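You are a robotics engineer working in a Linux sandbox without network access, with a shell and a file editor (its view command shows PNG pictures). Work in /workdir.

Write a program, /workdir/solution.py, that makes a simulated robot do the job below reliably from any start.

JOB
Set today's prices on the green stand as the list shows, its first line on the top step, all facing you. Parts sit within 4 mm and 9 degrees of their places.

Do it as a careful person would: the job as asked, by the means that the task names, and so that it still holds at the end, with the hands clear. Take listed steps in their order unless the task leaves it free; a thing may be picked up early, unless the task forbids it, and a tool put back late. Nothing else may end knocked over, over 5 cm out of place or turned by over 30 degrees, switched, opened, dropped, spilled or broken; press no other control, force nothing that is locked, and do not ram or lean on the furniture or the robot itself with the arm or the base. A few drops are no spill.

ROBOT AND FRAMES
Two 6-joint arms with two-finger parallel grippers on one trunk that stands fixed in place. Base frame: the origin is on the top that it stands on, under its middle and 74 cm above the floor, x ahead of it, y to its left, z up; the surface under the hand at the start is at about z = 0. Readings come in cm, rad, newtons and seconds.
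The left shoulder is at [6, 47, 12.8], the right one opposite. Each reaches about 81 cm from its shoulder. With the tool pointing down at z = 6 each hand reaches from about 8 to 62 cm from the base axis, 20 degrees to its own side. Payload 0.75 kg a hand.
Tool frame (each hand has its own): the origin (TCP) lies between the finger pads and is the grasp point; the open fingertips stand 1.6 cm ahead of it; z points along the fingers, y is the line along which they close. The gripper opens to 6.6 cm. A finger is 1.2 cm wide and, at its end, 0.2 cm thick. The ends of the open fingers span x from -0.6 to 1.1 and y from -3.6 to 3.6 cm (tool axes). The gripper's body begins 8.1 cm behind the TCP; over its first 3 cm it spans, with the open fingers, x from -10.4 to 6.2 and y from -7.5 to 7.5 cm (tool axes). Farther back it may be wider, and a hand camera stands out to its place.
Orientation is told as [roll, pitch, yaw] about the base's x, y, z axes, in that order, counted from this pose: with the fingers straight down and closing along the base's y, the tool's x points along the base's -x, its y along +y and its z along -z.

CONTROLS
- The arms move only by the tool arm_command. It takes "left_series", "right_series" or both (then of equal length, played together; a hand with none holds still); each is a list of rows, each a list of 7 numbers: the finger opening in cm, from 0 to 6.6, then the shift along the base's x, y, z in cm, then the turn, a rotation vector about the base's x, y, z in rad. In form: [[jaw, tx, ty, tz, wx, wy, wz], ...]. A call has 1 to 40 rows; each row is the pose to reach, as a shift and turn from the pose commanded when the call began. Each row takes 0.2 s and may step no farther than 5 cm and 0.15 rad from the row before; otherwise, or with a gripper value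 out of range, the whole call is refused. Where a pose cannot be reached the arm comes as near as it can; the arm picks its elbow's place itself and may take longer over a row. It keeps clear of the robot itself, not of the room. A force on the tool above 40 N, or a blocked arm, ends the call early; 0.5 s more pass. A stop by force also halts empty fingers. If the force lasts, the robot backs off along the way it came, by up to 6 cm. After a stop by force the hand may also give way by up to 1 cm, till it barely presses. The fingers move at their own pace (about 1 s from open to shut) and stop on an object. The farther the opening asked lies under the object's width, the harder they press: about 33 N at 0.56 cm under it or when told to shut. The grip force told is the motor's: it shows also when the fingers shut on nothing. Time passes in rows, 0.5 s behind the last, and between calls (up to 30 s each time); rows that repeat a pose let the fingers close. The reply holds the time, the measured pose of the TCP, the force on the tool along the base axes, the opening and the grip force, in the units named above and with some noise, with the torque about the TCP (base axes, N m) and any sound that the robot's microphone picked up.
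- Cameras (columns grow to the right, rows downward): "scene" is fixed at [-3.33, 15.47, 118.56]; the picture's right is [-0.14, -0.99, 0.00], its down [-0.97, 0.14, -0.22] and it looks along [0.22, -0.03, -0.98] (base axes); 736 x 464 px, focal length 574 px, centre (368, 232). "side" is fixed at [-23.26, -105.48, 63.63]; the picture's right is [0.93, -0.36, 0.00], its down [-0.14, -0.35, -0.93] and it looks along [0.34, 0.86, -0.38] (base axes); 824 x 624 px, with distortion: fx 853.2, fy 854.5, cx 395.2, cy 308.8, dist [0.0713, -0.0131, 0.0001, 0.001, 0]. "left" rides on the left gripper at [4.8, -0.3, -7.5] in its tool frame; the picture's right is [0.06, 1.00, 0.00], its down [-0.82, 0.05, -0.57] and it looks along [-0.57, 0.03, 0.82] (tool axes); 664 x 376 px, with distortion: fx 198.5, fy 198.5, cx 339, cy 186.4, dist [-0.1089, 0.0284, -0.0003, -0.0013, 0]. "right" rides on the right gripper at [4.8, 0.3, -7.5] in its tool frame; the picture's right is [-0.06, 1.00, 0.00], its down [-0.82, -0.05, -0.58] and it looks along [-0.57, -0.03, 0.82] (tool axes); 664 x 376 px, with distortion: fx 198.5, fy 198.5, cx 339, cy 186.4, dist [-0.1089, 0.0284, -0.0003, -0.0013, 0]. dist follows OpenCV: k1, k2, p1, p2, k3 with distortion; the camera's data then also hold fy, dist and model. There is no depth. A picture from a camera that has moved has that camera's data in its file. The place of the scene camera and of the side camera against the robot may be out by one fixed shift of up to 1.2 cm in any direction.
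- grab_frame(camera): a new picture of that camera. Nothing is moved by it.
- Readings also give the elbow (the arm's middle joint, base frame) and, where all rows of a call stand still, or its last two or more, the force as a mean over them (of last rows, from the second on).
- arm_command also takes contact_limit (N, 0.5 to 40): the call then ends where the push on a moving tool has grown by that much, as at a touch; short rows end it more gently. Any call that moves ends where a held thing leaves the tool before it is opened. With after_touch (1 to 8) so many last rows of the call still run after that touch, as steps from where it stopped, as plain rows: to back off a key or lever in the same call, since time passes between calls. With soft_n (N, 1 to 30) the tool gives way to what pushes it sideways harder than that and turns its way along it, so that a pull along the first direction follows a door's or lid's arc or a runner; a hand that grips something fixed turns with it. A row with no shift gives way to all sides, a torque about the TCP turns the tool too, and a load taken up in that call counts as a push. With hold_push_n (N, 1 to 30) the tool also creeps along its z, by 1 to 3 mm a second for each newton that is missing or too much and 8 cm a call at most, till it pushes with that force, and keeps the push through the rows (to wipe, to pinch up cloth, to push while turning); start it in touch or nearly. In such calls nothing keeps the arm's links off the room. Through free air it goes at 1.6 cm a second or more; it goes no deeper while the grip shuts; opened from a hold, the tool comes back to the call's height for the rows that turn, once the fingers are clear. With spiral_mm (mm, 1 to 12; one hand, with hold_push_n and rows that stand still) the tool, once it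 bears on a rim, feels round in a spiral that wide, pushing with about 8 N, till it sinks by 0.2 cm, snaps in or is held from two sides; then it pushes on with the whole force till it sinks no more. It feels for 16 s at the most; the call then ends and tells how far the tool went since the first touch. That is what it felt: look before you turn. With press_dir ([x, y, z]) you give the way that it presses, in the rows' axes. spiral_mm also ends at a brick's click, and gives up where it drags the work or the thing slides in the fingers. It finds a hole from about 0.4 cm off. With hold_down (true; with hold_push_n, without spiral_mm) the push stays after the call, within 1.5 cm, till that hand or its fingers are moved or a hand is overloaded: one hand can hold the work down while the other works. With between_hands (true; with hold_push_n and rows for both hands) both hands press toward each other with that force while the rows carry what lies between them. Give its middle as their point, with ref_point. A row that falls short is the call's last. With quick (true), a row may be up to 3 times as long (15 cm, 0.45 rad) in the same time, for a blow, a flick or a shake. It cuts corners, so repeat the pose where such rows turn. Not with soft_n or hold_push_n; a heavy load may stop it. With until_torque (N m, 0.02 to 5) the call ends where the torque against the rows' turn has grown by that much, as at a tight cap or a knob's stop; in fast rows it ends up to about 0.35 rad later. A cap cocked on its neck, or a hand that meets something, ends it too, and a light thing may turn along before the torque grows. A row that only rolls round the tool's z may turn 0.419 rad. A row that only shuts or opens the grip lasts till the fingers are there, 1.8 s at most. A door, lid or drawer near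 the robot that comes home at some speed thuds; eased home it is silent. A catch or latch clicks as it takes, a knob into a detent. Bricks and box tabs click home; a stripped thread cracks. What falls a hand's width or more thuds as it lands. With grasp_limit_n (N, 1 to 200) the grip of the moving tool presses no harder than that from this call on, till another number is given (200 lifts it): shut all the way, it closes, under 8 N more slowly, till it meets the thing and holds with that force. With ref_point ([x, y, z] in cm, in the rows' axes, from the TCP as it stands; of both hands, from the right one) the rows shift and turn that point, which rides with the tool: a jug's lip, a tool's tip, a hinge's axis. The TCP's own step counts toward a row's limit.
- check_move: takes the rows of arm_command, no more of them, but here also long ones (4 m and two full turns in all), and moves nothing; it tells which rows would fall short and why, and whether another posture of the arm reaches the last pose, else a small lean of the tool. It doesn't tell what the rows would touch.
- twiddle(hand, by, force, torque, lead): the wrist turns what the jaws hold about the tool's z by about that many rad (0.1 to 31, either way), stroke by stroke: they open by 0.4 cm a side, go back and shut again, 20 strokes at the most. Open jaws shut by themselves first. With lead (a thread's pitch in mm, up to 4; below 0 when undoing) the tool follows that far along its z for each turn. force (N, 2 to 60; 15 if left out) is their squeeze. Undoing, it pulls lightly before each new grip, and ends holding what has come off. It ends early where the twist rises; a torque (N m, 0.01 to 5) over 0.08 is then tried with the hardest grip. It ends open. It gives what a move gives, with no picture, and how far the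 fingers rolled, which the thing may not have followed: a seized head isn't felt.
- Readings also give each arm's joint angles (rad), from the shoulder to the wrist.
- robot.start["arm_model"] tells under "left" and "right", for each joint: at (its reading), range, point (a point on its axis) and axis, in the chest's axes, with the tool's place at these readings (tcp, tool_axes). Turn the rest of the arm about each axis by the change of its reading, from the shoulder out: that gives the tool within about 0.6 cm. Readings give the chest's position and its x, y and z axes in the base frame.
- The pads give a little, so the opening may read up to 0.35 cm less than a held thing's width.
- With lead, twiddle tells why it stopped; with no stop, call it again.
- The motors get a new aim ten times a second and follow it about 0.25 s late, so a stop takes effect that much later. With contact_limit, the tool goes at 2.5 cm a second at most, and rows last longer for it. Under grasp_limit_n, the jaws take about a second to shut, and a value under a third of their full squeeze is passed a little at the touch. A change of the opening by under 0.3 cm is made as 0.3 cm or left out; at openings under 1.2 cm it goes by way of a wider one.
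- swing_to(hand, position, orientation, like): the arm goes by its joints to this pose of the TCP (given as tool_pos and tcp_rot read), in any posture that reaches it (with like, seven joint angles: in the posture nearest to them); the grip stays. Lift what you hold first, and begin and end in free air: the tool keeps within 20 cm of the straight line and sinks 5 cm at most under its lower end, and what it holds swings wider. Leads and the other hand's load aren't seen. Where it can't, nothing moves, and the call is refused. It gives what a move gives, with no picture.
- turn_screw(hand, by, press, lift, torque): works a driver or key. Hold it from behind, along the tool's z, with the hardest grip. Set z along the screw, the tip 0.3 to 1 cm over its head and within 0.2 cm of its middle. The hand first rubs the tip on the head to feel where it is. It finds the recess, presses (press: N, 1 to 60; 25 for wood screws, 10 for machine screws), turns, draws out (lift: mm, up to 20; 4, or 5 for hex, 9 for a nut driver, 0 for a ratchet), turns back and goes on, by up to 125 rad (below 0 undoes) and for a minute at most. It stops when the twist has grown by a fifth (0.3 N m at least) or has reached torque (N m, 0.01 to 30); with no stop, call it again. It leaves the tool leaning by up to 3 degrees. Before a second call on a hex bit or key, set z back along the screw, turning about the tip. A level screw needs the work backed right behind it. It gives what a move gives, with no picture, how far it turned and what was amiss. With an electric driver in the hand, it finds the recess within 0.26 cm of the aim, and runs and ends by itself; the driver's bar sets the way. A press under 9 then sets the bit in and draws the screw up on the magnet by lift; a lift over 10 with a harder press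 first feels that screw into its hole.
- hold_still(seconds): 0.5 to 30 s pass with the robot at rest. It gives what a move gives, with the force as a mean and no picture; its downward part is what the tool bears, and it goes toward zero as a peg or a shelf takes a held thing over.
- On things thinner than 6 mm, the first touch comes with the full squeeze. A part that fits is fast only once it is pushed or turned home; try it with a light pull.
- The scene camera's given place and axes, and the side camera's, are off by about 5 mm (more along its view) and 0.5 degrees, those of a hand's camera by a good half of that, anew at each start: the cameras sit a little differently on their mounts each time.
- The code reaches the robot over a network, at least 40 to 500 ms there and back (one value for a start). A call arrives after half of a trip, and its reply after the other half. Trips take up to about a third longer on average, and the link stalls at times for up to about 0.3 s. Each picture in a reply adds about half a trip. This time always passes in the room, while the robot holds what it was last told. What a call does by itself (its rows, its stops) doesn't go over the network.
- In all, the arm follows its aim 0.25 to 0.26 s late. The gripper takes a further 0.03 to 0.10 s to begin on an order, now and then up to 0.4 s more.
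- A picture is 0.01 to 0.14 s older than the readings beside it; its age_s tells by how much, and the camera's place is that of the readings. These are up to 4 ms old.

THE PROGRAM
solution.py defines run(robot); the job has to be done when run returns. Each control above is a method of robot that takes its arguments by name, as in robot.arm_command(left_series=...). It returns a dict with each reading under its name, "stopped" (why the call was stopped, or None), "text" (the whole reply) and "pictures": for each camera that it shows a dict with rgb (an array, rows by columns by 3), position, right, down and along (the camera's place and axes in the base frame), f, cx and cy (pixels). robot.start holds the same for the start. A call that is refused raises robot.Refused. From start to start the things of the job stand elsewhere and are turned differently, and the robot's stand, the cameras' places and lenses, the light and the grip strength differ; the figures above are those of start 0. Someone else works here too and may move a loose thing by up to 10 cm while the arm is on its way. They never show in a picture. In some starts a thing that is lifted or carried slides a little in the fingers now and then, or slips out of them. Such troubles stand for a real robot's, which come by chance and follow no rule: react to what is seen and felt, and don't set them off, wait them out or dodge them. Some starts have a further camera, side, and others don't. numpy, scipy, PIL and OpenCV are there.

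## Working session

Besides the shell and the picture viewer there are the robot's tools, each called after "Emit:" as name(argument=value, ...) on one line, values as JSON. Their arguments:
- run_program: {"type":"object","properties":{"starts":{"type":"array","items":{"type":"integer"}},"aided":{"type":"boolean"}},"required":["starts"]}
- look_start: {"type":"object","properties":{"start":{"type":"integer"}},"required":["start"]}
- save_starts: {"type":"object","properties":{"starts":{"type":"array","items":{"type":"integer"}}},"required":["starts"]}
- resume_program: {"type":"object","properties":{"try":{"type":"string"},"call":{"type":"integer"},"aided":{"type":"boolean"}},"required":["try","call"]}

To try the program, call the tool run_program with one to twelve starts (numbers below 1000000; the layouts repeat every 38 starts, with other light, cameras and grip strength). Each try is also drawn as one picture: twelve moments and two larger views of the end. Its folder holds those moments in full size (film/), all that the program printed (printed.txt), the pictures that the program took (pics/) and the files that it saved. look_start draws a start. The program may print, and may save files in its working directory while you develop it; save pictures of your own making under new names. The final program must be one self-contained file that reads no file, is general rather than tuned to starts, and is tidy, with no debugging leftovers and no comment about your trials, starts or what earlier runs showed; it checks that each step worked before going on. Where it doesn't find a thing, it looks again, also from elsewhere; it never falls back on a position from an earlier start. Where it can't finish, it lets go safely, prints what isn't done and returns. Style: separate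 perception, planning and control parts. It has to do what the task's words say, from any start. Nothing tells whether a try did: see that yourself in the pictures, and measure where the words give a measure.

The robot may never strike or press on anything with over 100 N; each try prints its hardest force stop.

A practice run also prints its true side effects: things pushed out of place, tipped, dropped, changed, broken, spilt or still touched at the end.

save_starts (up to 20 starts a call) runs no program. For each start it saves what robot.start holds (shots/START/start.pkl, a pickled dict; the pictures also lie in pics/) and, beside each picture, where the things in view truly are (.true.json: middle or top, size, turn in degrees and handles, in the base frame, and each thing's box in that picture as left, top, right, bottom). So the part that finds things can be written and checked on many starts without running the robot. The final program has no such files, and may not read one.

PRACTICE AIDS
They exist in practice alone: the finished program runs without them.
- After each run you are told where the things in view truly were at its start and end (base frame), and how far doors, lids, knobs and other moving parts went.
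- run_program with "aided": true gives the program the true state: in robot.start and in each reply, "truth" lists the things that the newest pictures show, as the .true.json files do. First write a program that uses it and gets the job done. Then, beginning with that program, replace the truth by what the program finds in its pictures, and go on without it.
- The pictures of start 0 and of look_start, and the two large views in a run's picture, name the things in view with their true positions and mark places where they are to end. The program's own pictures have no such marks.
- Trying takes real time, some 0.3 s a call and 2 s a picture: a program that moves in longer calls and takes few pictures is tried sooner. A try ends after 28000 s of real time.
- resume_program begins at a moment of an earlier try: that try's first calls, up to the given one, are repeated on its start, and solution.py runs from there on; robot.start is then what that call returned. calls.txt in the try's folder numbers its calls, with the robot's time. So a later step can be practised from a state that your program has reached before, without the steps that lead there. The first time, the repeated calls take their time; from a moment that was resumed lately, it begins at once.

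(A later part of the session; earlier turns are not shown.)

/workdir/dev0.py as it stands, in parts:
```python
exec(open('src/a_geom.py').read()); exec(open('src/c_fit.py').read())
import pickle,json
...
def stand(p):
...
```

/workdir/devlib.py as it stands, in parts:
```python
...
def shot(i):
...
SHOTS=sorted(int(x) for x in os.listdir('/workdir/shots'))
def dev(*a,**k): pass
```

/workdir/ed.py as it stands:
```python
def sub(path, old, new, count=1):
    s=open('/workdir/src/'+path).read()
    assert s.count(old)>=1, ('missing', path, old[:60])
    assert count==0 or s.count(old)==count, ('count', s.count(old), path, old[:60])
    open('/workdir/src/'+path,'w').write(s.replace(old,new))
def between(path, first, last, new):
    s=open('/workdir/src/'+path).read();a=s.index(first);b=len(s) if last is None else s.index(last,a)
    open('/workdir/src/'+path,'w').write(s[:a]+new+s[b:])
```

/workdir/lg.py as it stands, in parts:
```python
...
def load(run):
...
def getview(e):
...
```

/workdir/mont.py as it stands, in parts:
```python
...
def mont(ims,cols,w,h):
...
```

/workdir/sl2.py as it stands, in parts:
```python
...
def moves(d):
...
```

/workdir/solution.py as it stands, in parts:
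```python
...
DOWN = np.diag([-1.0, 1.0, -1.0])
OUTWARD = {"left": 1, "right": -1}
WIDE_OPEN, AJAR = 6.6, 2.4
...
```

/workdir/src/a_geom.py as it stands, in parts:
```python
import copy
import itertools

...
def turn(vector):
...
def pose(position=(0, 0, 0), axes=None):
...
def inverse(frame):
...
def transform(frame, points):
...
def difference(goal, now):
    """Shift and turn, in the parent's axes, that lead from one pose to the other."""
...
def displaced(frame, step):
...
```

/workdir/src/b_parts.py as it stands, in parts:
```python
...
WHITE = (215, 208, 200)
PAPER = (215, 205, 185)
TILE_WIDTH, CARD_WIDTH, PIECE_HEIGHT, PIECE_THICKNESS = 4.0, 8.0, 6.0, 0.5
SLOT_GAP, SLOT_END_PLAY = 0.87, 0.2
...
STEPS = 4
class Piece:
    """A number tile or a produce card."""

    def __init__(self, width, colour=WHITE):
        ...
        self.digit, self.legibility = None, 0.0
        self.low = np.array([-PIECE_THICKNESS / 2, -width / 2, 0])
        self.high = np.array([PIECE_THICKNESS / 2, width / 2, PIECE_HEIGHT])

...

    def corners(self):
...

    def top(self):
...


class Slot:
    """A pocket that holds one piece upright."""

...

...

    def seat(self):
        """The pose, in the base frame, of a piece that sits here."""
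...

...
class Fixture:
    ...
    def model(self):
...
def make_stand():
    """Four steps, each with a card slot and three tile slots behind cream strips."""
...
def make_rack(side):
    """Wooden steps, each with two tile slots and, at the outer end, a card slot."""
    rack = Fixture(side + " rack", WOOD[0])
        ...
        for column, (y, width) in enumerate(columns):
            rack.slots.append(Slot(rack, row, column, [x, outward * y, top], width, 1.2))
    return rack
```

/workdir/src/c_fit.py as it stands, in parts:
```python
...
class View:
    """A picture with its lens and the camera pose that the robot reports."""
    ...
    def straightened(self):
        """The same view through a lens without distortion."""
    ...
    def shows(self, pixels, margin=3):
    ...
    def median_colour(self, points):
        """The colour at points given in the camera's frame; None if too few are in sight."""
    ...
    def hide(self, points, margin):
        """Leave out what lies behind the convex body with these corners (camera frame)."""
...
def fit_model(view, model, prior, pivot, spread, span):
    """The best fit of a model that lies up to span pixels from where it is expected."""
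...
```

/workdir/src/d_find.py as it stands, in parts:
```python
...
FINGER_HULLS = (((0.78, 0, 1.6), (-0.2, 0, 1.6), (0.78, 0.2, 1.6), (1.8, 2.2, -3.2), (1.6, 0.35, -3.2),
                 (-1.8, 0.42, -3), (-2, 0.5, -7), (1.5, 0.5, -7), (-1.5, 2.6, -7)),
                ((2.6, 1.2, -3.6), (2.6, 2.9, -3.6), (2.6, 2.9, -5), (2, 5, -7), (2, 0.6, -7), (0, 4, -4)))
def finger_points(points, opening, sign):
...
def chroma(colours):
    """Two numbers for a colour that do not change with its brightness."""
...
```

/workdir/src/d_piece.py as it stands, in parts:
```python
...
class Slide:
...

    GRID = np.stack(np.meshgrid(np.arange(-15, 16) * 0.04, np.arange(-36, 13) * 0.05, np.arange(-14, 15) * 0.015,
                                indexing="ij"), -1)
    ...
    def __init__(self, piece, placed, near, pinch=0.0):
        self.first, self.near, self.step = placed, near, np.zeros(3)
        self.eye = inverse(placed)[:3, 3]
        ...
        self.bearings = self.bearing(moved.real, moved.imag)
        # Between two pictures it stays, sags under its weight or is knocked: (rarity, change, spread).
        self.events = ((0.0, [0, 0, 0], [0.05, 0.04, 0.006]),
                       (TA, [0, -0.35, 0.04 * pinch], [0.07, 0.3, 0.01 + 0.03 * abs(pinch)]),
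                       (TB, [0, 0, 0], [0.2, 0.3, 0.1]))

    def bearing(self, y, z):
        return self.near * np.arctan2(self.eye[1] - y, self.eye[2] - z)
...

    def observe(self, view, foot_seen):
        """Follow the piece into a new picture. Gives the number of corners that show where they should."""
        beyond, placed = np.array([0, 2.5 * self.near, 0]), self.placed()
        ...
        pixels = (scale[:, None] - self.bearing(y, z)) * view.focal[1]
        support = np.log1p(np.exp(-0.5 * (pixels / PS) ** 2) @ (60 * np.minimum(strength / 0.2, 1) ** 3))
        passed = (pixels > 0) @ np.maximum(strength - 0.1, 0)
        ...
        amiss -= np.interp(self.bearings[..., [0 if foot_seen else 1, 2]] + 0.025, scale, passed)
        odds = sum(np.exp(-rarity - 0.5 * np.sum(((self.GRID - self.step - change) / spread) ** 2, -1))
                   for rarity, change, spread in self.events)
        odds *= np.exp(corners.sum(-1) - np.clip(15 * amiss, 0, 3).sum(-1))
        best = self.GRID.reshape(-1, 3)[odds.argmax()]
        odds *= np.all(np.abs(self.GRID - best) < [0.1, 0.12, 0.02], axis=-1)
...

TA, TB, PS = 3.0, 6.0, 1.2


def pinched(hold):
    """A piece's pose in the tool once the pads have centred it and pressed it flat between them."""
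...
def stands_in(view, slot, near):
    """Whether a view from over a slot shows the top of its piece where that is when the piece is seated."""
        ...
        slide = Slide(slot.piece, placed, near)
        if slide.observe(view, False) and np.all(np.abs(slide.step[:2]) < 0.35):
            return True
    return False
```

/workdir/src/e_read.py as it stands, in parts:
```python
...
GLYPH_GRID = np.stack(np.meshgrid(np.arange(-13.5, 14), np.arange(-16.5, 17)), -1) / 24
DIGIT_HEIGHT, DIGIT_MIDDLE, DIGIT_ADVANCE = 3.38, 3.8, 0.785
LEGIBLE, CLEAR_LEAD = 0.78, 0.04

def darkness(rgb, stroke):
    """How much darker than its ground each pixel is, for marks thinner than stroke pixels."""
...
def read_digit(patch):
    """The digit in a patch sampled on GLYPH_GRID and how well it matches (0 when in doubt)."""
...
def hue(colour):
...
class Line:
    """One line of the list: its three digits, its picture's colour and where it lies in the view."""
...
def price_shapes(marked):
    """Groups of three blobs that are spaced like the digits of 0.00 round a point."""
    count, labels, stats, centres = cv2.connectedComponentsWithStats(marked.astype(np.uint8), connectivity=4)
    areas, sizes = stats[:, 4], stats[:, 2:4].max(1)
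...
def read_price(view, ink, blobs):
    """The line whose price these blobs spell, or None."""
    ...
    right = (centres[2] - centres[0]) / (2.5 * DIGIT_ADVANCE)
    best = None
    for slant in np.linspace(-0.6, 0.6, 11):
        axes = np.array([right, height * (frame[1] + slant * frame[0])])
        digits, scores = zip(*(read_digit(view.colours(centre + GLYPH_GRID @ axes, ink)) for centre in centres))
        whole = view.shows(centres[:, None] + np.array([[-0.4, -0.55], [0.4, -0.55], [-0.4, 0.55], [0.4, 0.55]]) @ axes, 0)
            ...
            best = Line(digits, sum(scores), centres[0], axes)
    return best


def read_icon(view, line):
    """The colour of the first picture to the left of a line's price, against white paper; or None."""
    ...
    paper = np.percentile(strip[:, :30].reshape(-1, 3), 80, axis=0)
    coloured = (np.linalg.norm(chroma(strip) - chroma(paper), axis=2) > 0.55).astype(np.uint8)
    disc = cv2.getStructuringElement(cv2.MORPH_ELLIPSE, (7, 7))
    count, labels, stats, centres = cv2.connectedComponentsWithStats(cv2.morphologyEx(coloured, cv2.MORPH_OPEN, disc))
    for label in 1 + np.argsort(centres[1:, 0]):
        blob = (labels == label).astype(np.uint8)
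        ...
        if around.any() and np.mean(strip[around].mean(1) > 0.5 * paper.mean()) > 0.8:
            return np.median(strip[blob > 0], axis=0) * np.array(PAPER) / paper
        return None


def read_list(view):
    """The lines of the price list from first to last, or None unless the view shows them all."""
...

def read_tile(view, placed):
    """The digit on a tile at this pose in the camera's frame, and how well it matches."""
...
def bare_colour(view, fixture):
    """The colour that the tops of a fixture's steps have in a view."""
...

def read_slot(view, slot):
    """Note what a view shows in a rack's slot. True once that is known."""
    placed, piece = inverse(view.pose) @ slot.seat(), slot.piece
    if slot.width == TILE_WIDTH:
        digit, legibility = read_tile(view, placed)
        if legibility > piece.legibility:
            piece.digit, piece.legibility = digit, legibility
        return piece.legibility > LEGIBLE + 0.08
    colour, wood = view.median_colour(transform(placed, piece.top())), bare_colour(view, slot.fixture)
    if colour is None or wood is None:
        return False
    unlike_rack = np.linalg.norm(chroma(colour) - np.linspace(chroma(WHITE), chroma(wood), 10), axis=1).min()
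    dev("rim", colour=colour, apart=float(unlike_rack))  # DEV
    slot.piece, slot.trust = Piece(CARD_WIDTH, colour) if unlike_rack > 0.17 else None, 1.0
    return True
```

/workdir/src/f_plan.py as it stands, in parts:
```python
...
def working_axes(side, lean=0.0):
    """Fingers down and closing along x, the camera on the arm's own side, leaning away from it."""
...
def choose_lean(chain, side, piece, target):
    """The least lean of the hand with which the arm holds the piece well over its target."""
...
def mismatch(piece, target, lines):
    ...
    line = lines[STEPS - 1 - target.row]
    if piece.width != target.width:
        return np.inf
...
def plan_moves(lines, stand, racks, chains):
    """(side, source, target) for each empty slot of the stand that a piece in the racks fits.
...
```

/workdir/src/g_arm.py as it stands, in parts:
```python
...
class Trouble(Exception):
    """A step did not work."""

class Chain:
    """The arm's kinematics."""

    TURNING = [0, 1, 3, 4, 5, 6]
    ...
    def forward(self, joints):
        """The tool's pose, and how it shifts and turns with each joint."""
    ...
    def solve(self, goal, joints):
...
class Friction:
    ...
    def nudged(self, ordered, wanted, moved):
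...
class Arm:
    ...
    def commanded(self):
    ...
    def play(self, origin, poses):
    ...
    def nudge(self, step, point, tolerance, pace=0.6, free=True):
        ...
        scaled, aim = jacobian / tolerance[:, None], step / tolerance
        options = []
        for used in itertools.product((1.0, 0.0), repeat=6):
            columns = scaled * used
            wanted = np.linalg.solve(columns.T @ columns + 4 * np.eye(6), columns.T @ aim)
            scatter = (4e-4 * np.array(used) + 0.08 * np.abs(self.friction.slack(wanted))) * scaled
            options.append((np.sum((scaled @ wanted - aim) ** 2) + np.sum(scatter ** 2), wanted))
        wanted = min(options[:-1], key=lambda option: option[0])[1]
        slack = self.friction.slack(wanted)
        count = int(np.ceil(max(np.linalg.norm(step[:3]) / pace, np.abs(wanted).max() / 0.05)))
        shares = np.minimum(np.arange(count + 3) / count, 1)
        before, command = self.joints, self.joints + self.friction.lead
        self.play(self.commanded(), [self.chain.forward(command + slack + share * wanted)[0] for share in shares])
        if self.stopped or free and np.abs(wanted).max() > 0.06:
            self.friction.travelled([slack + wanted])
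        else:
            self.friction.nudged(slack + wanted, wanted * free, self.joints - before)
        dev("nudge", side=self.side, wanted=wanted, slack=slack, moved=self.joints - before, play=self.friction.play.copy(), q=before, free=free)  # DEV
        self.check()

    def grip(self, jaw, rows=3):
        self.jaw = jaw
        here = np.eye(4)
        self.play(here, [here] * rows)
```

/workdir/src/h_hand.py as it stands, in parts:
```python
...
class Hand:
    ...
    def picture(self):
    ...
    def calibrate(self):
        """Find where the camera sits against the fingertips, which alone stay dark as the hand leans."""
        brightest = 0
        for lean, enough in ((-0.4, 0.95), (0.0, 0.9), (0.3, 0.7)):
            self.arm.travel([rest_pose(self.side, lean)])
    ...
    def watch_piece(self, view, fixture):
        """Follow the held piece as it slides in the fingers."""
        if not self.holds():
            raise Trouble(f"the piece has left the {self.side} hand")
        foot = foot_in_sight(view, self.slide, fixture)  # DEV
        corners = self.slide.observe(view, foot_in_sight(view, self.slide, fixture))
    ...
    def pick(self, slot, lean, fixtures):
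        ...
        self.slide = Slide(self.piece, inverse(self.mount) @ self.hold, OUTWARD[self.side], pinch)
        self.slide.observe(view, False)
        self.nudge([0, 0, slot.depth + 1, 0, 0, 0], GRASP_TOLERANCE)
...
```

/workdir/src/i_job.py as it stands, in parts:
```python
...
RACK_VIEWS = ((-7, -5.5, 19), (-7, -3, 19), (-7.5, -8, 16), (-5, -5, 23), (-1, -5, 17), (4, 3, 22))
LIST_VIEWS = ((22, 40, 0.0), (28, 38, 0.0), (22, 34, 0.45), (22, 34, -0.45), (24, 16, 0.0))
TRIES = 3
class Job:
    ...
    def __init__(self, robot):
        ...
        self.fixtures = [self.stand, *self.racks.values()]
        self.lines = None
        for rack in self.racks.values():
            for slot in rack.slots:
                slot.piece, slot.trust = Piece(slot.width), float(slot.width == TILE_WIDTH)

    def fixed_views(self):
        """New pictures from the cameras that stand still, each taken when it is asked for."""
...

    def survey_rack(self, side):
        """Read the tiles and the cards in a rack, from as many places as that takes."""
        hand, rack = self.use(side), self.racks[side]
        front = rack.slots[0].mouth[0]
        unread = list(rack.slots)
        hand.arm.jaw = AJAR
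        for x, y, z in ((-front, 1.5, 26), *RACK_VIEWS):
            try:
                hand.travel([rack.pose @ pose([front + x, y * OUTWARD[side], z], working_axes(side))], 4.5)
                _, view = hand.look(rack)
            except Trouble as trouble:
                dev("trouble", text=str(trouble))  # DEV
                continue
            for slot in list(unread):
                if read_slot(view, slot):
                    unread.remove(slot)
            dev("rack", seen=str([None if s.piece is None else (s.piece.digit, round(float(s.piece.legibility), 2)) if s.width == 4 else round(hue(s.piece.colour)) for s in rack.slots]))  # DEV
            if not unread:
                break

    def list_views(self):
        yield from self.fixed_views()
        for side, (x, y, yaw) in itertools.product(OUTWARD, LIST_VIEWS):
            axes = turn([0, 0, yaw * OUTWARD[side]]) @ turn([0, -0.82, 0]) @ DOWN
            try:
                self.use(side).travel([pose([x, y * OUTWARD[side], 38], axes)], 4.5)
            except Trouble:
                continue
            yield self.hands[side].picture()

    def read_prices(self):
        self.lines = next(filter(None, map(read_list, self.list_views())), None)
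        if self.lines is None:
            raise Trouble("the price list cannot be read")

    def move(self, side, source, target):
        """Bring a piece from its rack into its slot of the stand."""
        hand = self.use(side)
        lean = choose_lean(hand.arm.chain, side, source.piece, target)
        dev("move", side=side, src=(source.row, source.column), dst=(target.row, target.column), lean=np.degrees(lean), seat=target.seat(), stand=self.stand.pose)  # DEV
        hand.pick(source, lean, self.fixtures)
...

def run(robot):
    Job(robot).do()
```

```bash
cd /workdir && python - <<'E'
from ed import *
sub('d_piece.py','np.arange(-36, 13) * 0.05, np.arange(-14, 15) * 0.015','np.arange(-36, 21) * 0.05, np.arange(-17, 18) * 0.015')
sub('d_piece.py','(TB, [0, 0, 0], [0.2, 0.3, 0.1])','(TB, [0, 0, 0], [0.25, 0.5, 0.14])')
sub('e_read.py','''            return np.median(strip[blob > 0], axis=0) * np.array(PAPER) / paper
''','''            richest = (blob > 0) & (vivid >= np.median(vivid[blob > 0]))
            return np.median(strip[richest], axis=0) * np.array(PAPER) / paper
''')
sub('e_read.py','''    coloured = (np.linalg.norm(chroma(strip) - chroma(paper), axis=2) > 0.55).astype(np.uint8)
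''','''    vivid = np.linalg.norm(chroma(strip) - chroma(paper), axis=2)
    coloured = (vivid > 0.55).astype(np.uint8)
''')
between('e_read.py','def read_list','def read_tile','''def read_lines(view):
    """The lines of the price list that a view shows, from first to last."""
    view = view.straightened()
    ink = darkness(view.rgb, 15)
    found = [read_price(view, ink, blobs) for level in (0.3, 0.45, 0.6) for blobs in price_shapes(ink > level)]
    lines = []
    for line in sorted(filter(None, found), key=lambda line: -line.score):
        if all(np.linalg.norm(line.origin - other.origin) > np.linalg.norm(other.axes[1]) for other in lines):
            line.colour = read_icon(view, line)
            lines.append(line)
    dev("list", lines=str([(l.digits, round(float(l.score) / 3, 2), None if l.colour is None else round(hue(l.colour))) for l in lines]))  # DEV
    return sorted(lines, key=lambda line: line.origin @ lines[0].axes[1])


def read_lists(views):
    """Whole readings of the list, as the views give them. A picture that one view lacks may come from another."""
    lines, colours = [], {}
    for seen in map(read_lines, views):
        colours.update({line.digits: line.colour for line in seen if line.colour is not None})
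        lines = seen if len(seen) == STEPS else lines
        for line in lines:
            if line.colour is None and sum(other.digits == line.digits for other in lines) == 1:
                line.colour = colours.get(line.digits)
        if lines and all(line.colour is not None for line in lines):
            yield lines


''')
E
cat > t29.py <<'E'
from lg import *
import collections
H=collections.defaultdict(list)
def do(v,name):
    for l in read_lines(v): H[l.digits].append((None if l.colour is None else round(hue(l.colour)),name))
for i in SHOTS:
    s,_=shot(i)
    for c in ('scene','side'):
        if c in s['pictures']: do(View(s['pictures'][c]),f'{i}{c}')
for d in sorted(glob.glob('runs/010*')+glob.glob('runs/007*')):
    for i,(k,e) in enumerate(load(os.path.basename(d))):
        if k=='list' and e['lines']!='[]': do(getview(e),f'{d[5:]}:{i}')
for k,v in H.items():
    g=sorted(x for x in v if x[0] is not None);print(k,len(v),len(g),g[:5],g[-5:])
E
python t29.py & python t25.py real 3 6 1.2; wait
```

```text
['real', '3', '6', '1.2'] bad 3 of 195 [ 0.01 -0.04 -0.02] [0.08 0.08 2.15] 0.051
Still running in the background as job /tmp/bash_jobs.1000/2b7965d547d9 (pid 4033).
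```

```bash
cd /workdir && ls shots | wc -l; ps aux | grep t29 | head -3; sleep 60; cat /tmp/bash_jobs.1000/2b7965d547d9/stdout
```

```text
40
agent     4065  0.0  0.0   4320  2680 ?        S    02:03   0:00 grep t29
['real', '3', '6', '1.2'] bad 3 of 195 [ 0.01 -0.04 -0.02] [0.08 0.08 2.15] 0.051
(1, 2, 5) 72 45 [(2, '007_start1:36'), (2, '007_start20:55'), (2, '007_start31:36'), (2, '010_start11:47'), (2, '010_start16:52')] [(3, '38scene'), (3, '38side'), (3, '4scene'), (3, '4side'), (5, '007_start24:36')]
(1, 4, 0) 69 53 [(282, '010_start16:55'), (282, '010_start16:61'), (282, '010_start16:64'), (282, '16side'), (283, '010_start16:52')] [(292, '010_start4:44'), (292, '22scene'), (292, '38side'), (293, '38scene'), (309, '007_start24:36')]
(0, 7, 5) 54 36 [(20, '0scene'), (21, '007_start1:36'), (21, '007_start20:55'), (21, '007_start31:36'), (21, '010_start11:47')] [(24, '21side'), (24, '33side'), (24, '4side'), (26, '38scene'), (29, '007_start24:36')]
(0, 8, 0) 48 43 [(69, '010_start5:47'), (69, '010_start7:50'), (95, '007_start24:36'), (97, '28side'), (97, '38side')] [(102, '010_start2:47'), (102, '010_start31:44'), (102, '16side'), (102, '17side'), (102, '31side')]
```

```bash
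cd /workdir && cat > t30.py <<'E'
from lg import *
ims=[]
for r,i in (('010_start5',47),('010_start7',50),('010_start16',47),('010_start6',44)):
    v=getview(load(r)[i][1]);t=time.time();ls=read_lines(v);print(time.time()-t);view=v.straightened()
    for line in (ls[0],ls[-1]):
        grid = np.stack(np.meshgrid(np.arange(0, -13, -0.05), np.arange(-0.9, 0.91, 0.05)), -1)
        strip = view.colours(line.origin + grid @ line.axes) * view.shows(line.origin + grid @ line.axes, 0)[..., None]
        paper = np.percentile(strip[:, :30].reshape(-1, 3), 80, axis=0)
        vivid=np.linalg.norm(chroma(strip) - chroma(paper), axis=2)
        ims.append(np.hstack([strip[...,::-1],np.dstack([np.clip(vivid*200,0,255)]*2+[(vivid>.55)*255])]).astype(np.uint8))
cv2.imwrite('v/a.png',cv2.resize(np.vstack(ims),None,fx=2.5,fy=2.5))
E
python t30.py
```

```text
8.353731155395508
3.901641368865967
6.532680511474609
5.988560199737549
```

View /workdir/v/a.png

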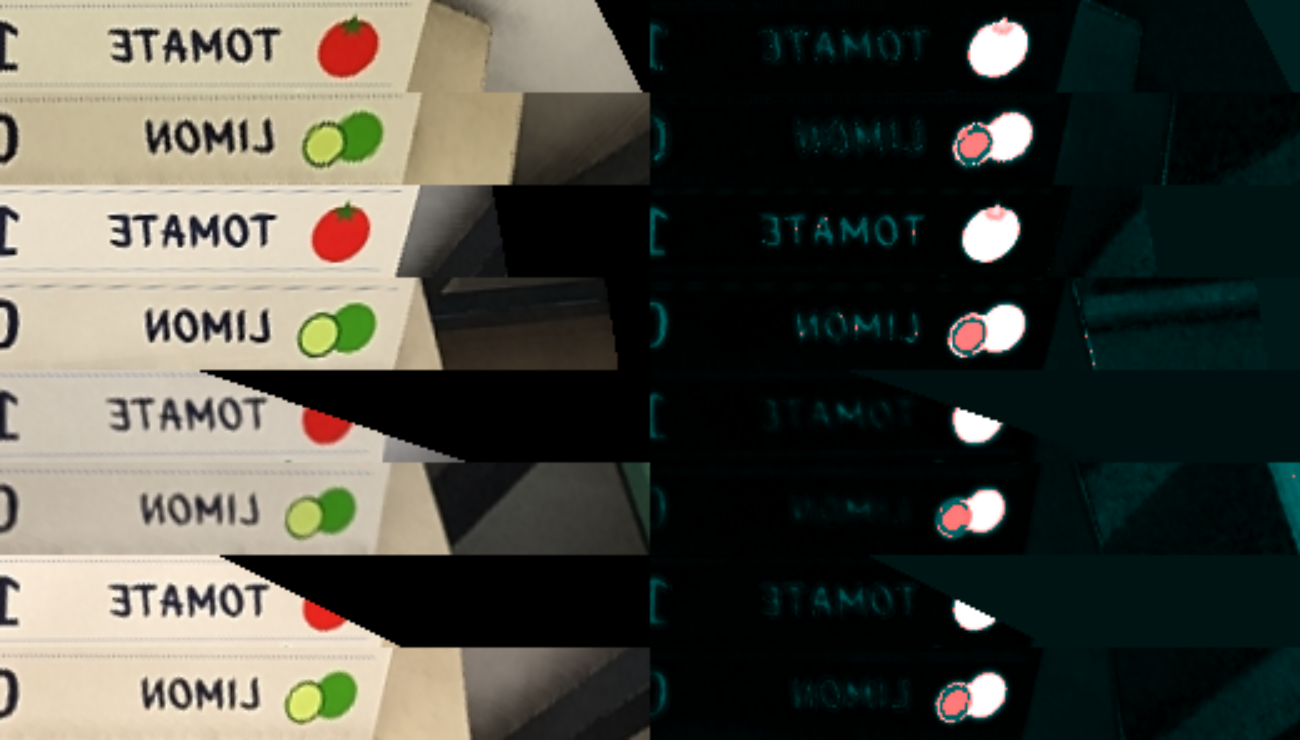

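```bash
cd /workdir && python - <<'E'
from ed import *
sub('e_read.py','''    count, labels, stats, centres = cv2.connectedComponentsWithStats(cv2.morphologyEx(coloured, cv2.MORPH_OPEN, disc))
''','''    patches = cv2.morphologyEx(cv2.morphologyEx(coloured, cv2.MORPH_OPEN, disc), cv2.MORPH_CLOSE, disc, iterations=2)
    _, labels, stats, centres = cv2.connectedComponentsWithStats(patches)
''')
sub('e_read.py','    count, labels, stats, centres = cv2.connectedComponentsWithStats(marked','    _, labels, stats, centres = cv2.connectedComponentsWithStats(marked')
E
python - <<'E'
from lg import *
import cProfile,pstats
for r,i in (('010_start5',47),('010_start7',50),('010_start16',47)):
    v=getview(load(r)[i][1]);p=cProfile.Profile();p.enable();ls=read_lines(v);p.disable();print([(l.digits,l.colour is not None and round(hue(l.colour))) for l in ls])
pstats.Stats(p).sort_stats('tottime').print_stats(5)
E
```

```text
[((1, 2, 5), 2), ((1, 4, 0), 290), ((0, 7, 5), 22), ((0, 8, 0), 100)]
[((1, 2, 5), 2), ((1, 4, 0), 286), ((0, 7, 5), 22), ((0, 8, 0), 101)]
[((1, 2, 5), False), ((1, 4, 0), 284), ((0, 7, 5), 22), ((0, 8, 0), 101)]
         333473 function calls in 6.834 seconds

   Ordered by: internal time
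   List reduced from 166 to 5 due to restriction <5>

   ncalls  tottime  percall  cumtime  percall filename:lineno(function)
    35640    5.987    0.000    5.987    0.000 {matchTemplate}
      111    0.318    0.003    0.528    0.005 /workdir/src/e_read.py:60(price_shapes)
     1005    0.177    0.000    0.177    0.000 {method 'nonzero' of 'numpy.ndarray' objects}
    40698    0.072    0.000    0.072    0.000 {method 'reduce' of 'numpy.ufunc' objects}
     4752    0.037    0.000    6.182    0.001 /workdir/src/e_read.py:87(<genexpr>)
```

```bash
cd /workdir && python - <<'E'
from ed import *
between('e_read.py','        digits, scores = zip(*(read_digit','    return best','''        corners = centres[:, None] + np.array([[-0.4, -0.55], [0.4, -0.55], [-0.4, 0.55], [0.4, 0.55]]) @ axes
        readings = (read_digit(view.colours(centre + GLYPH_GRID @ axes, ink)) for centre in centres)
        legible = list(itertools.takewhile(lambda reading: reading[1] > 0, readings))
        if len(legible) == 3 and view.shows(corners, 0).all():
            digits, scores = zip(*legible)
            lines.append(Line(digits, sum(scores), centres[0], axes))
''')
sub('e_read.py','''    best = None
    for slant''','''    lines = []
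    for slant''')
sub('e_read.py','''    return best
''','''    return max(lines, key=lambda line: line.score, default=None)
''')
sub('d_piece.py','(TA, [0','(3.0, [0');sub('d_piece.py','(TB, [0','(6.0, [0');sub('d_piece.py','pixels / PS','pixels / 1.2');sub('d_piece.py','TA, TB, PS = 3.0, 6.0, 1.2\n\n\n','')
sub('d_piece.py','''        if slide.observe(view, False) and np.all(np.abs(slide.step[:2]) < 0.35):
            return True''','''        corners = slide.observe(view, False)
        dev("stands", lean=lean, corners=corners, step=slide.step)  # DEV
        if corners and np.all(np.abs(slide.step) < [0.35, 0.35, 0.07]):
            return True''')
sub('d_piece.py','''    def observe(self, view, foot_seen):
        """Follow the piece into a new picture. Gives the number of corners that show where they should."""''','''    def observe(self, view, foot_seen, end_play=0.0):
        """Follow the piece into a new picture. Gives the number of corners that show where they should."""''')
between('d_piece.py','        # Between two pictures','    def bearing','\n')
sub('d_piece.py','self.first, self.near, self.step = placed, near, np.zeros(3)','self.first, self.near, self.pinch, self.step = placed, near, pinch, np.zeros(3)')
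between('d_piece.py','        odds = sum(np.exp(-rarity','        best = self.GRID','''        odds = self.odds(end_play) * np.exp(corners.sum(-1) - np.clip(15 * amiss, 0, 3).sum(-1))
''')
sub('d_piece.py','''    def observe(self''','''    def odds(self, end_play):
        """Between two pictures a piece mostly stays, now and then sags, and seldom is knocked askew."""
        events = ((1.0, [0, 0, 0], [0.05 + end_play / 2, 0.04, 0.006]),
                  (0.05, [0, -0.35, 0.04 * self.pinch], [0.07, 0.3, 0.01 + 0.03 * abs(self.pinch)]),
                  (0.0025, [0, 0, 0], [0.25, 0.5, 0.14]))
        return sum(weight * np.exp(-0.5 * np.sum(((self.GRID - self.step - change) / spread) ** 2, -1))
                   for weight, change, spread in events)

    def observe(self''')
sub('d_piece.py','corners = slide.observe(view, False)','corners = slide.observe(view, False, SLOT_END_PLAY)')
sub('h_hand.py','self.slide.observe(view, False)','self.slide.observe(view, False, SLOT_END_PLAY / 2)')

between('g_arm.py','        options = []','        if self.stopped or free','''        options = []
        for used in itertools.product((1.0, 0.0), repeat=6):
            columns = scaled * used
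            solver = np.linalg.solve(columns.T @ columns + 4 * np.eye(6), columns.T)
            scatter = (4e-4 * np.array(used) + 0.08 * np.abs(self.friction.slack(solver @ aim))) * scaled
            options.append((np.sum((scaled @ solver @ aim - aim) ** 2) + np.sum(scatter ** 2), solver))
        solver = min(options[:-1], key=lambda option: option[0])[1]
        wanted = solver @ aim
        outcome = difference(self.chain.forward(self.joints + wanted)[0] @ pose(point), tool @ pose(point))
        wanted += solver @ (scaled @ wanted - outcome / tolerance)
        slack = self.friction.slack(wanted)

        before, command = self.joints, self.joints + self.friction.lead
        count = int(np.ceil(max(np.linalg.norm(step[:3]) / pace, np.abs(wanted).max() / 0.05)))
        path = [*np.linspace(command, command + slack, 2 + int(np.abs(slack).max() / 0.035))[1:],
                *np.linspace(command + slack, command + slack + wanted, 1 + count)[1:]]
        self.play(self.commanded(), [self.chain.forward(joints)[0] for joints in path + 2 * path[-1:]])
''')
between('g_arm.py','    def grip(self',None,'''    def grip(self, jaw, rows=3):
        self.jaw, before = jaw, self.joints
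        self.play(np.eye(4), [np.eye(4)] * rows)
        self.friction.nudged(np.zeros(6), np.zeros(6), self.joints - before)
''')

between('i_job.py','LIST_VIEWS =','TRIES','''LIST_VIEWS = ((19, 33, 0.7, 0.0), (23, 38, 0.58, 0.0), (21, 30, 0.82, 0.0), (23, 36, 0.66, 0.45), (23, 28, 0.66, -0.5))
''')
between('i_job.py','        self.lines = None','    def fixed_views','''        self.lines = None

''')
between('i_job.py','    def survey_rack','def run(robot)','''    def survey_rack(self, side):
        """Read the tiles and the cards in a rack, from as many places as that takes."""
        hand, rack = self.use(side), self.racks[side]
        for slot in rack.slots:
            slot.piece, slot.trust = Piece(slot.width), 0.0
        front, unread = rack.slots[0].mouth[0], list(rack.slots)
        hand.arm.jaw = AJAR
        for x, y, z in ((-front, 1.5, 26), *RACK_VIEWS):
            with attempt():
                hand.travel([rack.pose @ pose([front + x, y * OUTWARD[side], z], working_axes(side))], 4.5)
                _, view = hand.look(rack)
                unread = [slot for slot in unread if not read_slot(view, slot)]
                dev("rack", seen=str([None if s.piece is None else (s.piece.digit, round(float(s.piece.legibility), 2)) if s.width == 4 else round(hue(s.piece.colour)) for s in rack.slots]))  # DEV
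            if not unread:
                break

    def list_views(self):
        """Pictures that may show the list: the fixed cameras' first, then the hands'."""
        yield from self.fixed_views()
        for side, (x, y, pitch, yaw) in itertools.product(OUTWARD, LIST_VIEWS):
            axes = turn([0, 0, yaw * OUTWARD[side]]) @ turn([0, -pitch, 0]) @ DOWN
            with attempt():
                hand = self.use(side)
                hand.arm.jaw = WIDE_OPEN
                hand.travel([pose([x, y * OUTWARD[side], 38], axes)], 4.5)
            yield self.hands[side].picture()

    def read_prices(self):
        """Read the list, and again from elsewhere while the racks do not hold all that it asks for."""
        for self.lines in read_lists(self.list_views()):
            if len(self.plan()) == len(self.stand.slots):
                break
        if self.lines is None:
            raise Trouble("the price list cannot be read")

    def plan(self):
        return plan_moves(self.lines, self.stand, self.racks, {side: hand.arm.chain for side, hand in self.hands.items()})

    def move(self, side, source, target):
        """Bring a piece into its slot of the stand. If it is not seen to sit there, set it in once more."""
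        hand = self.use(side)
        lean = choose_lean(hand.arm.chain, side, source.piece, target)
        dev("move", side=side, src=(source.row, source.column), dst=(target.row, target.column), lean=np.degrees(lean), seat=target.seat(), stand=self.stand.pose)  # DEV
        for slot in (source, target):
            hand.pick(slot, lean, self.fixtures)
            hand.place(target, self.fixtures)
            dev("seated", ok=hand.sees_seated(target))  # DEV
            if hand.sees_seated(target):
                self.done.append(target)
                return

    def free_hand(self, side, source):
        """Put what a hand still holds back into its rack, best where it came from, and lift the hand clear."""
        hand = self.hands[side]
        hand.picture(); list(self.fixed_views())  # DEV
        for slot in (source, *reversed(source.fixture.slots)):
            if hand.piece and hand.holds() and slot.piece is None and slot.width == hand.piece.width:
                with attempt():
                    hand.place(slot, self.fixtures)
        with attempt():
            hand.let_go()
        with attempt():
            hand.park()
        list(self.fixed_views())  # DEV

    def fill_stand(self):
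        """Make the planned moves. After a failed one, look at the rack again and plan anew."""
        failed = []
        while moves := [move for move in self.plan() if failed.count(move[2]) < TRIES]:
            side, source, target = moves[0]
            try:
                self.move(side, source, target)
            except Trouble as trouble:
                dev("trouble", text=str(trouble))  # DEV
                print(f"Trying again, as {trouble}.")
                failed.append(target)
                self.free_hand(side, source)
                self.survey_rack(side)

    def do(self):
        self.find_fixtures()
        for hand in self.hands.values():
            hand.calibrate()
        for side in ("right", "left"):
            self.survey_rack(side)
        self.read_prices()
        self.fill_stand()

    def finish(self):
        """Take the hands away and tell what is left undone."""
        for hand in self.hands.values():
            with attempt():
                hand.park()
        next(self.fixed_views())  # DEV
        undone = [slot for slot in self.stand.slots if slot not in self.done]
        for slot in undone:
            print(f"Not done: {slot} " + ("has a piece that was not seen to sit right." if slot.piece else "is empty."))
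        if not undone:
            print("The prices are set.")


''')
between('i_job.py','def run(robot)',None,'''def run(robot):
    job = Job(robot)
    with attempt():
        job.do()
    job.finish()
''')
sub('i_job.py','''        self.lines = None

''','''        self.lines, self.done = None, []

''')
sub('g_arm.py','''

class Chain:''','''

@contextlib.contextmanager
def attempt():
    """Tell of a step that does not work, and go on."""
    try:
        yield
    except Trouble as trouble:
        dev("trouble", text=str(trouble))  # DEV
        print(f"A step failed: {trouble}.")


class Chain:''')
sub('a_geom.py','import copy\n','import contextlib\nimport copy\n')
sub('e_read.py','''            piece.digit, piece.legibility = digit, legibility
''','''            piece.digit, piece.legibility, slot.trust = digit, legibility, 1.0
''')
E
sh mkdev.sh; python -c "import solution"
cat > t27.py <<'E'
"""offline: survey fits with untrusted tiles, seated check, board moved"""
from lg import *
import devlib
def hidef(v,e):
    v.hidden[:]=0
    for sign,hull in itertools.product((-1,1),FINGER_HULLS): v.hide(transform(inverse(e['mount']),finger_points(hull,max(e['opening'],.5),sign)),2)
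for r in sys.argv[1:]:
 for d in sorted(glob.glob(f'/workdir/runs/{r}*')):
  L=load(os.path.basename(d));out=[];rims=[e['colour'] for k,e in L if k=='rim']
  for i,(k,e) in enumerate(L):
    if k=='look': lk=e
    if k=='rack':
        rack=make_rack(lk['side']);v=getview(lk);hidef(v,lk)
        for s in rack.slots: s.piece=Piece(s.width);s.trust=0
        rack.pose=lk['tool']@lk['mount']@lk['fit']['placed'];ex=displaced(lk['tool'],-lk['jump']);span=lk['span']
        f=fit_model(v,rack.model(),inverse(ex@lk['mount'])@rack.pose,transform(inverse(rack.pose),ex[:3,3]),np.array([1,1,1,.06,.06,.06])*span/24,span)
        out.append('[%d %.2f d%.2f]'%(f.count,f.share,np.linalg.norm(difference(inverse(f.placed),inverse(lk['fit']['placed']))[:3])))
    if k=='move': mv=e
    if k=='seated':
        st=make_stand();st.pose=np.eye(4);v=getview(lk);v.pose=inverse(lk['fit']['placed']);hidef(v,lk)
        s=st.slots[4*mv['dst'][0]+mv['dst'][1]];s.piece=Piece(4) if s.width==4 else Piece(8,rims[mv['src'][0]+4*(mv['side']=='left')]);o=OUTWARD[mv['side']]
        got=[];devlib.dev=lambda k,**a: got.append(a)
        ok=stands_in(v,s,o);out.append(('c' if s.width==8 else '')+str(got[-1]['corners']) if ok else f'{i}:NO{[(g["corners"],g["step"]) for g in got]}')
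  print(os.path.basename(d),*out)
E
python t27.py 010
```

```text
010_start1 [97 0.76 d1.23] [72 0.86 d0.27] [62 0.61 d1.67] [69 0.85 d0.06] c2 1 2 2 2 2 2 c2
010_start11 [89 0.73 d1.10] [75 0.88 d0.12] [114 0.83 d0.45] [71 0.95 d0.26] c2 2 2 2 2 2 2 c2 c2 2 2 2 2 2 c2 2
010_start16 [66 0.87 d0.84] [77 0.88 d0.31] [89 0.63 d0.59] [69 0.93 d0.23]
010_start2 [103 0.86 d1.36] [77 0.91 d0.27] [94 0.68 d0.44] [71 0.95 d0.12] c2 2 2 2 2 1 2 c2 1731:NO[] 2 2 2 2 1 2 c2
010_start20 [64 0.85 d1.13] [71 0.86 d0.16] [49 0.46 d3.71] [62 0.87 d0.21] c2 1 2 1 2 2 2 c2 c2 1 1 2 1 2 2 c2
010_start3 [84 0.70 d2.46] [80 0.92 d0.13] [57 0.52 d3.59] [70 0.96 d0.25] c2 2 2 2 2 2 2 c2 c2 2 2 1 2 1 2 c2
010_start31 [73 0.61 d1.70] [77 0.90 d0.15] [129 0.87 d1.50] [72 0.97 d0.19] 2 2 c2 2 2 c2 2 2 2 2 c2 2 c2 2 2 2
010_start4 [62 0.52 d0.53] [73 0.88 d0.20] [96 0.63 d2.80] [70 0.95 d0.08] c2 1 2 1 2 2 2 c2 c2 2 2 2 1 2 1 c2
010_start5 [99 0.79 d0.92] [78 0.95 d0.19] [93 0.65 d0.51] [64 0.96 d0.34] c2 1 2 2 2 2 2 c2 c2 2 2 2 1 2 1 c2
010_start6 [65 0.79 d0.46] [74 0.90 d0.22] [81 0.57 d0.60] [68 0.93 d0.25]
010_start7 [102 0.82 d0.51] [68 0.82 d0.27] [87 0.61 d0.15] [70 0.95 d0.10] c2 2 2 1 2 2 2 c2 1150:NO[(1, array([-0. , -0.6,  0. ])), (1, array([-0.01, -0.6 ,  0.  ]))] 2 2 1 2 2 1 c2
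010_start8 [82 0.66 d0.60] [72 0.91 d0.19] [96 0.71 d0.35] [68 0.94 d0.14]
```

```bash
cd /workdir && python - <<'E'
from ed import *
between('b_parts.py','    """A number tile or a produce card."""','        self.low = np.array','''    """A number tile or a produce card. Its legibility stays 0 until it has been read."""

    def __init__(self, width, colour=WHITE, digit=None, legibility=0.0):
        self.width, self.colour = width, np.array(colour, float)
        self.digit, self.legibility = digit, legibility
''')
sub('b_parts.py','''            rack.slots.append(Slot(rack, row, column, [x, outward * y, top], width, 1.2))
''','''            slot = Slot(rack, row, column, [x, outward * y, top], width, 1.2)
            slot.piece, slot.trust = Piece(width), float(width == TILE_WIDTH)
            rack.slots.append(slot)
''')
sub('b_parts.py','"""Wooden steps, each with two tile slots and, at the outer end, a card slot."""','"""Wooden steps, each with two tile slots and, at the outer end, a card slot; taken as full until read."""')
sub('b_parts.py','"""A pocket that holds one piece upright."""','"""A pocket that holds one piece upright. trust tells how far that piece\'s edges may serve as landmarks."""')
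between('e_read.py','def read_slot',None,'''def read_slot(view, slot):
    """Note what a view shows in a rack's slot: a tile by its digit, a card by the colour of its rim."""
    placed = inverse(view.pose) @ slot.seat()
    known = slot.piece.legibility if slot.piece else 0.0
    if slot.width == TILE_WIDTH:
        digit, legibility = read_tile(view, placed)
        if legibility > known:
            slot.piece = Piece(TILE_WIDTH, digit=digit, legibility=legibility)
        return
    eye = inverse(placed)[:3, 3] - [0, 0, PIECE_HEIGHT]
    colour, wood = view.median_colour(transform(placed, Piece(CARD_WIDTH).top())), bare_colour(view, slot.fixture)
    if known or colour is None or wood is None or abs(eye[0]) > 0.5 * eye[2]:
        return
    unlike_rack = np.linalg.norm(chroma(colour) - np.linspace(chroma(WHITE), chroma(wood), 10), axis=1).min()
    dev("rim", colour=colour, apart=float(unlike_rack), row=slot.row, name=slot.fixture.name)  # DEV
    slot.piece, slot.trust = Piece(CARD_WIDTH, colour, legibility=1.0) if unlike_rack > 0.17 else None, 1.0
''')
sub('e_read.py','LEGIBLE, CLEAR_LEAD = 0.78, 0.04','LEGIBLE, WELL_READ, CLEAR_LEAD = 0.78, 0.86, 0.04')
sub('f_plan.py','if piece.width != target.width:','if piece.width != target.width or not piece.legibility:')
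between('i_job.py','    def survey_rack','    def list_views','''    def survey_rack(self, side):
        """Read the tiles and the cards in a rack, from as many places as that takes."""
        rack = self.racks[side]
        front = rack.slots[0].mouth[0]
        for x, y, z in ((-front, 1.5, 26), *RACK_VIEWS):
            if all(slot.piece.legibility > WELL_READ for slot in rack.slots if slot.piece):
                return
            with attempt():
                hand = self.use(side)
                hand.arm.jaw = AJAR
                hand.travel([rack.pose @ pose([front + x, y * OUTWARD[side], z], working_axes(side))], 4.5)
                _, view = hand.look(rack)
                for slot in rack.slots:
                    read_slot(view, slot)
                dev("rack", seen=str([None if s.piece is None else (s.piece.digit, round(float(s.piece.legibility), 2)) if s.width == 4 else round(hue(s.piece.colour)) for s in rack.slots]))  # DEV

''')
sub('h_hand.py','''        if not self.holds():
            raise Trouble(f"the fingers did not close''','''        if not self.holds():
            slot.piece, slot.trust = Piece(slot.width), 0.0
            raise Trouble(f"the fingers did not close''')
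sub('d_piece.py','if corners and np.all(','if corners >= (2 if slot.width == CARD_WIDTH else 1) and np.all(')
sub('h_hand.py','((-0.4, 0.95), (0.0, 0.9), (0.3, 0.7))','((0.0, 0.97), (-0.4, 0.97), (0.3, 0.85), (0.6, 0.7))')
E
sh mkdev.sh; python -c "import solution"
python - <<'E'
from lg import *
ims=[]
for d in sorted(glob.glob('runs/010*')+glob.glob('runs/007*')):
    L=load(os.path.basename(d));S=[e for k,e in L if k=='grab_frame' and e['args']['camera']=='scene']
    if len(L)<500: continue
    a,b=getview(S[0]).rgb,getview(S[-1]).rgb;ims.append(np.dstack([a[...,1],a[...,1],b[...,1]*a.mean()/b.mean()]).clip(0,255).astype(np.uint8))
cv2.imwrite('v/a.png',mont(ims[:12],4,368,232))
E
```

```text
(no output)
```

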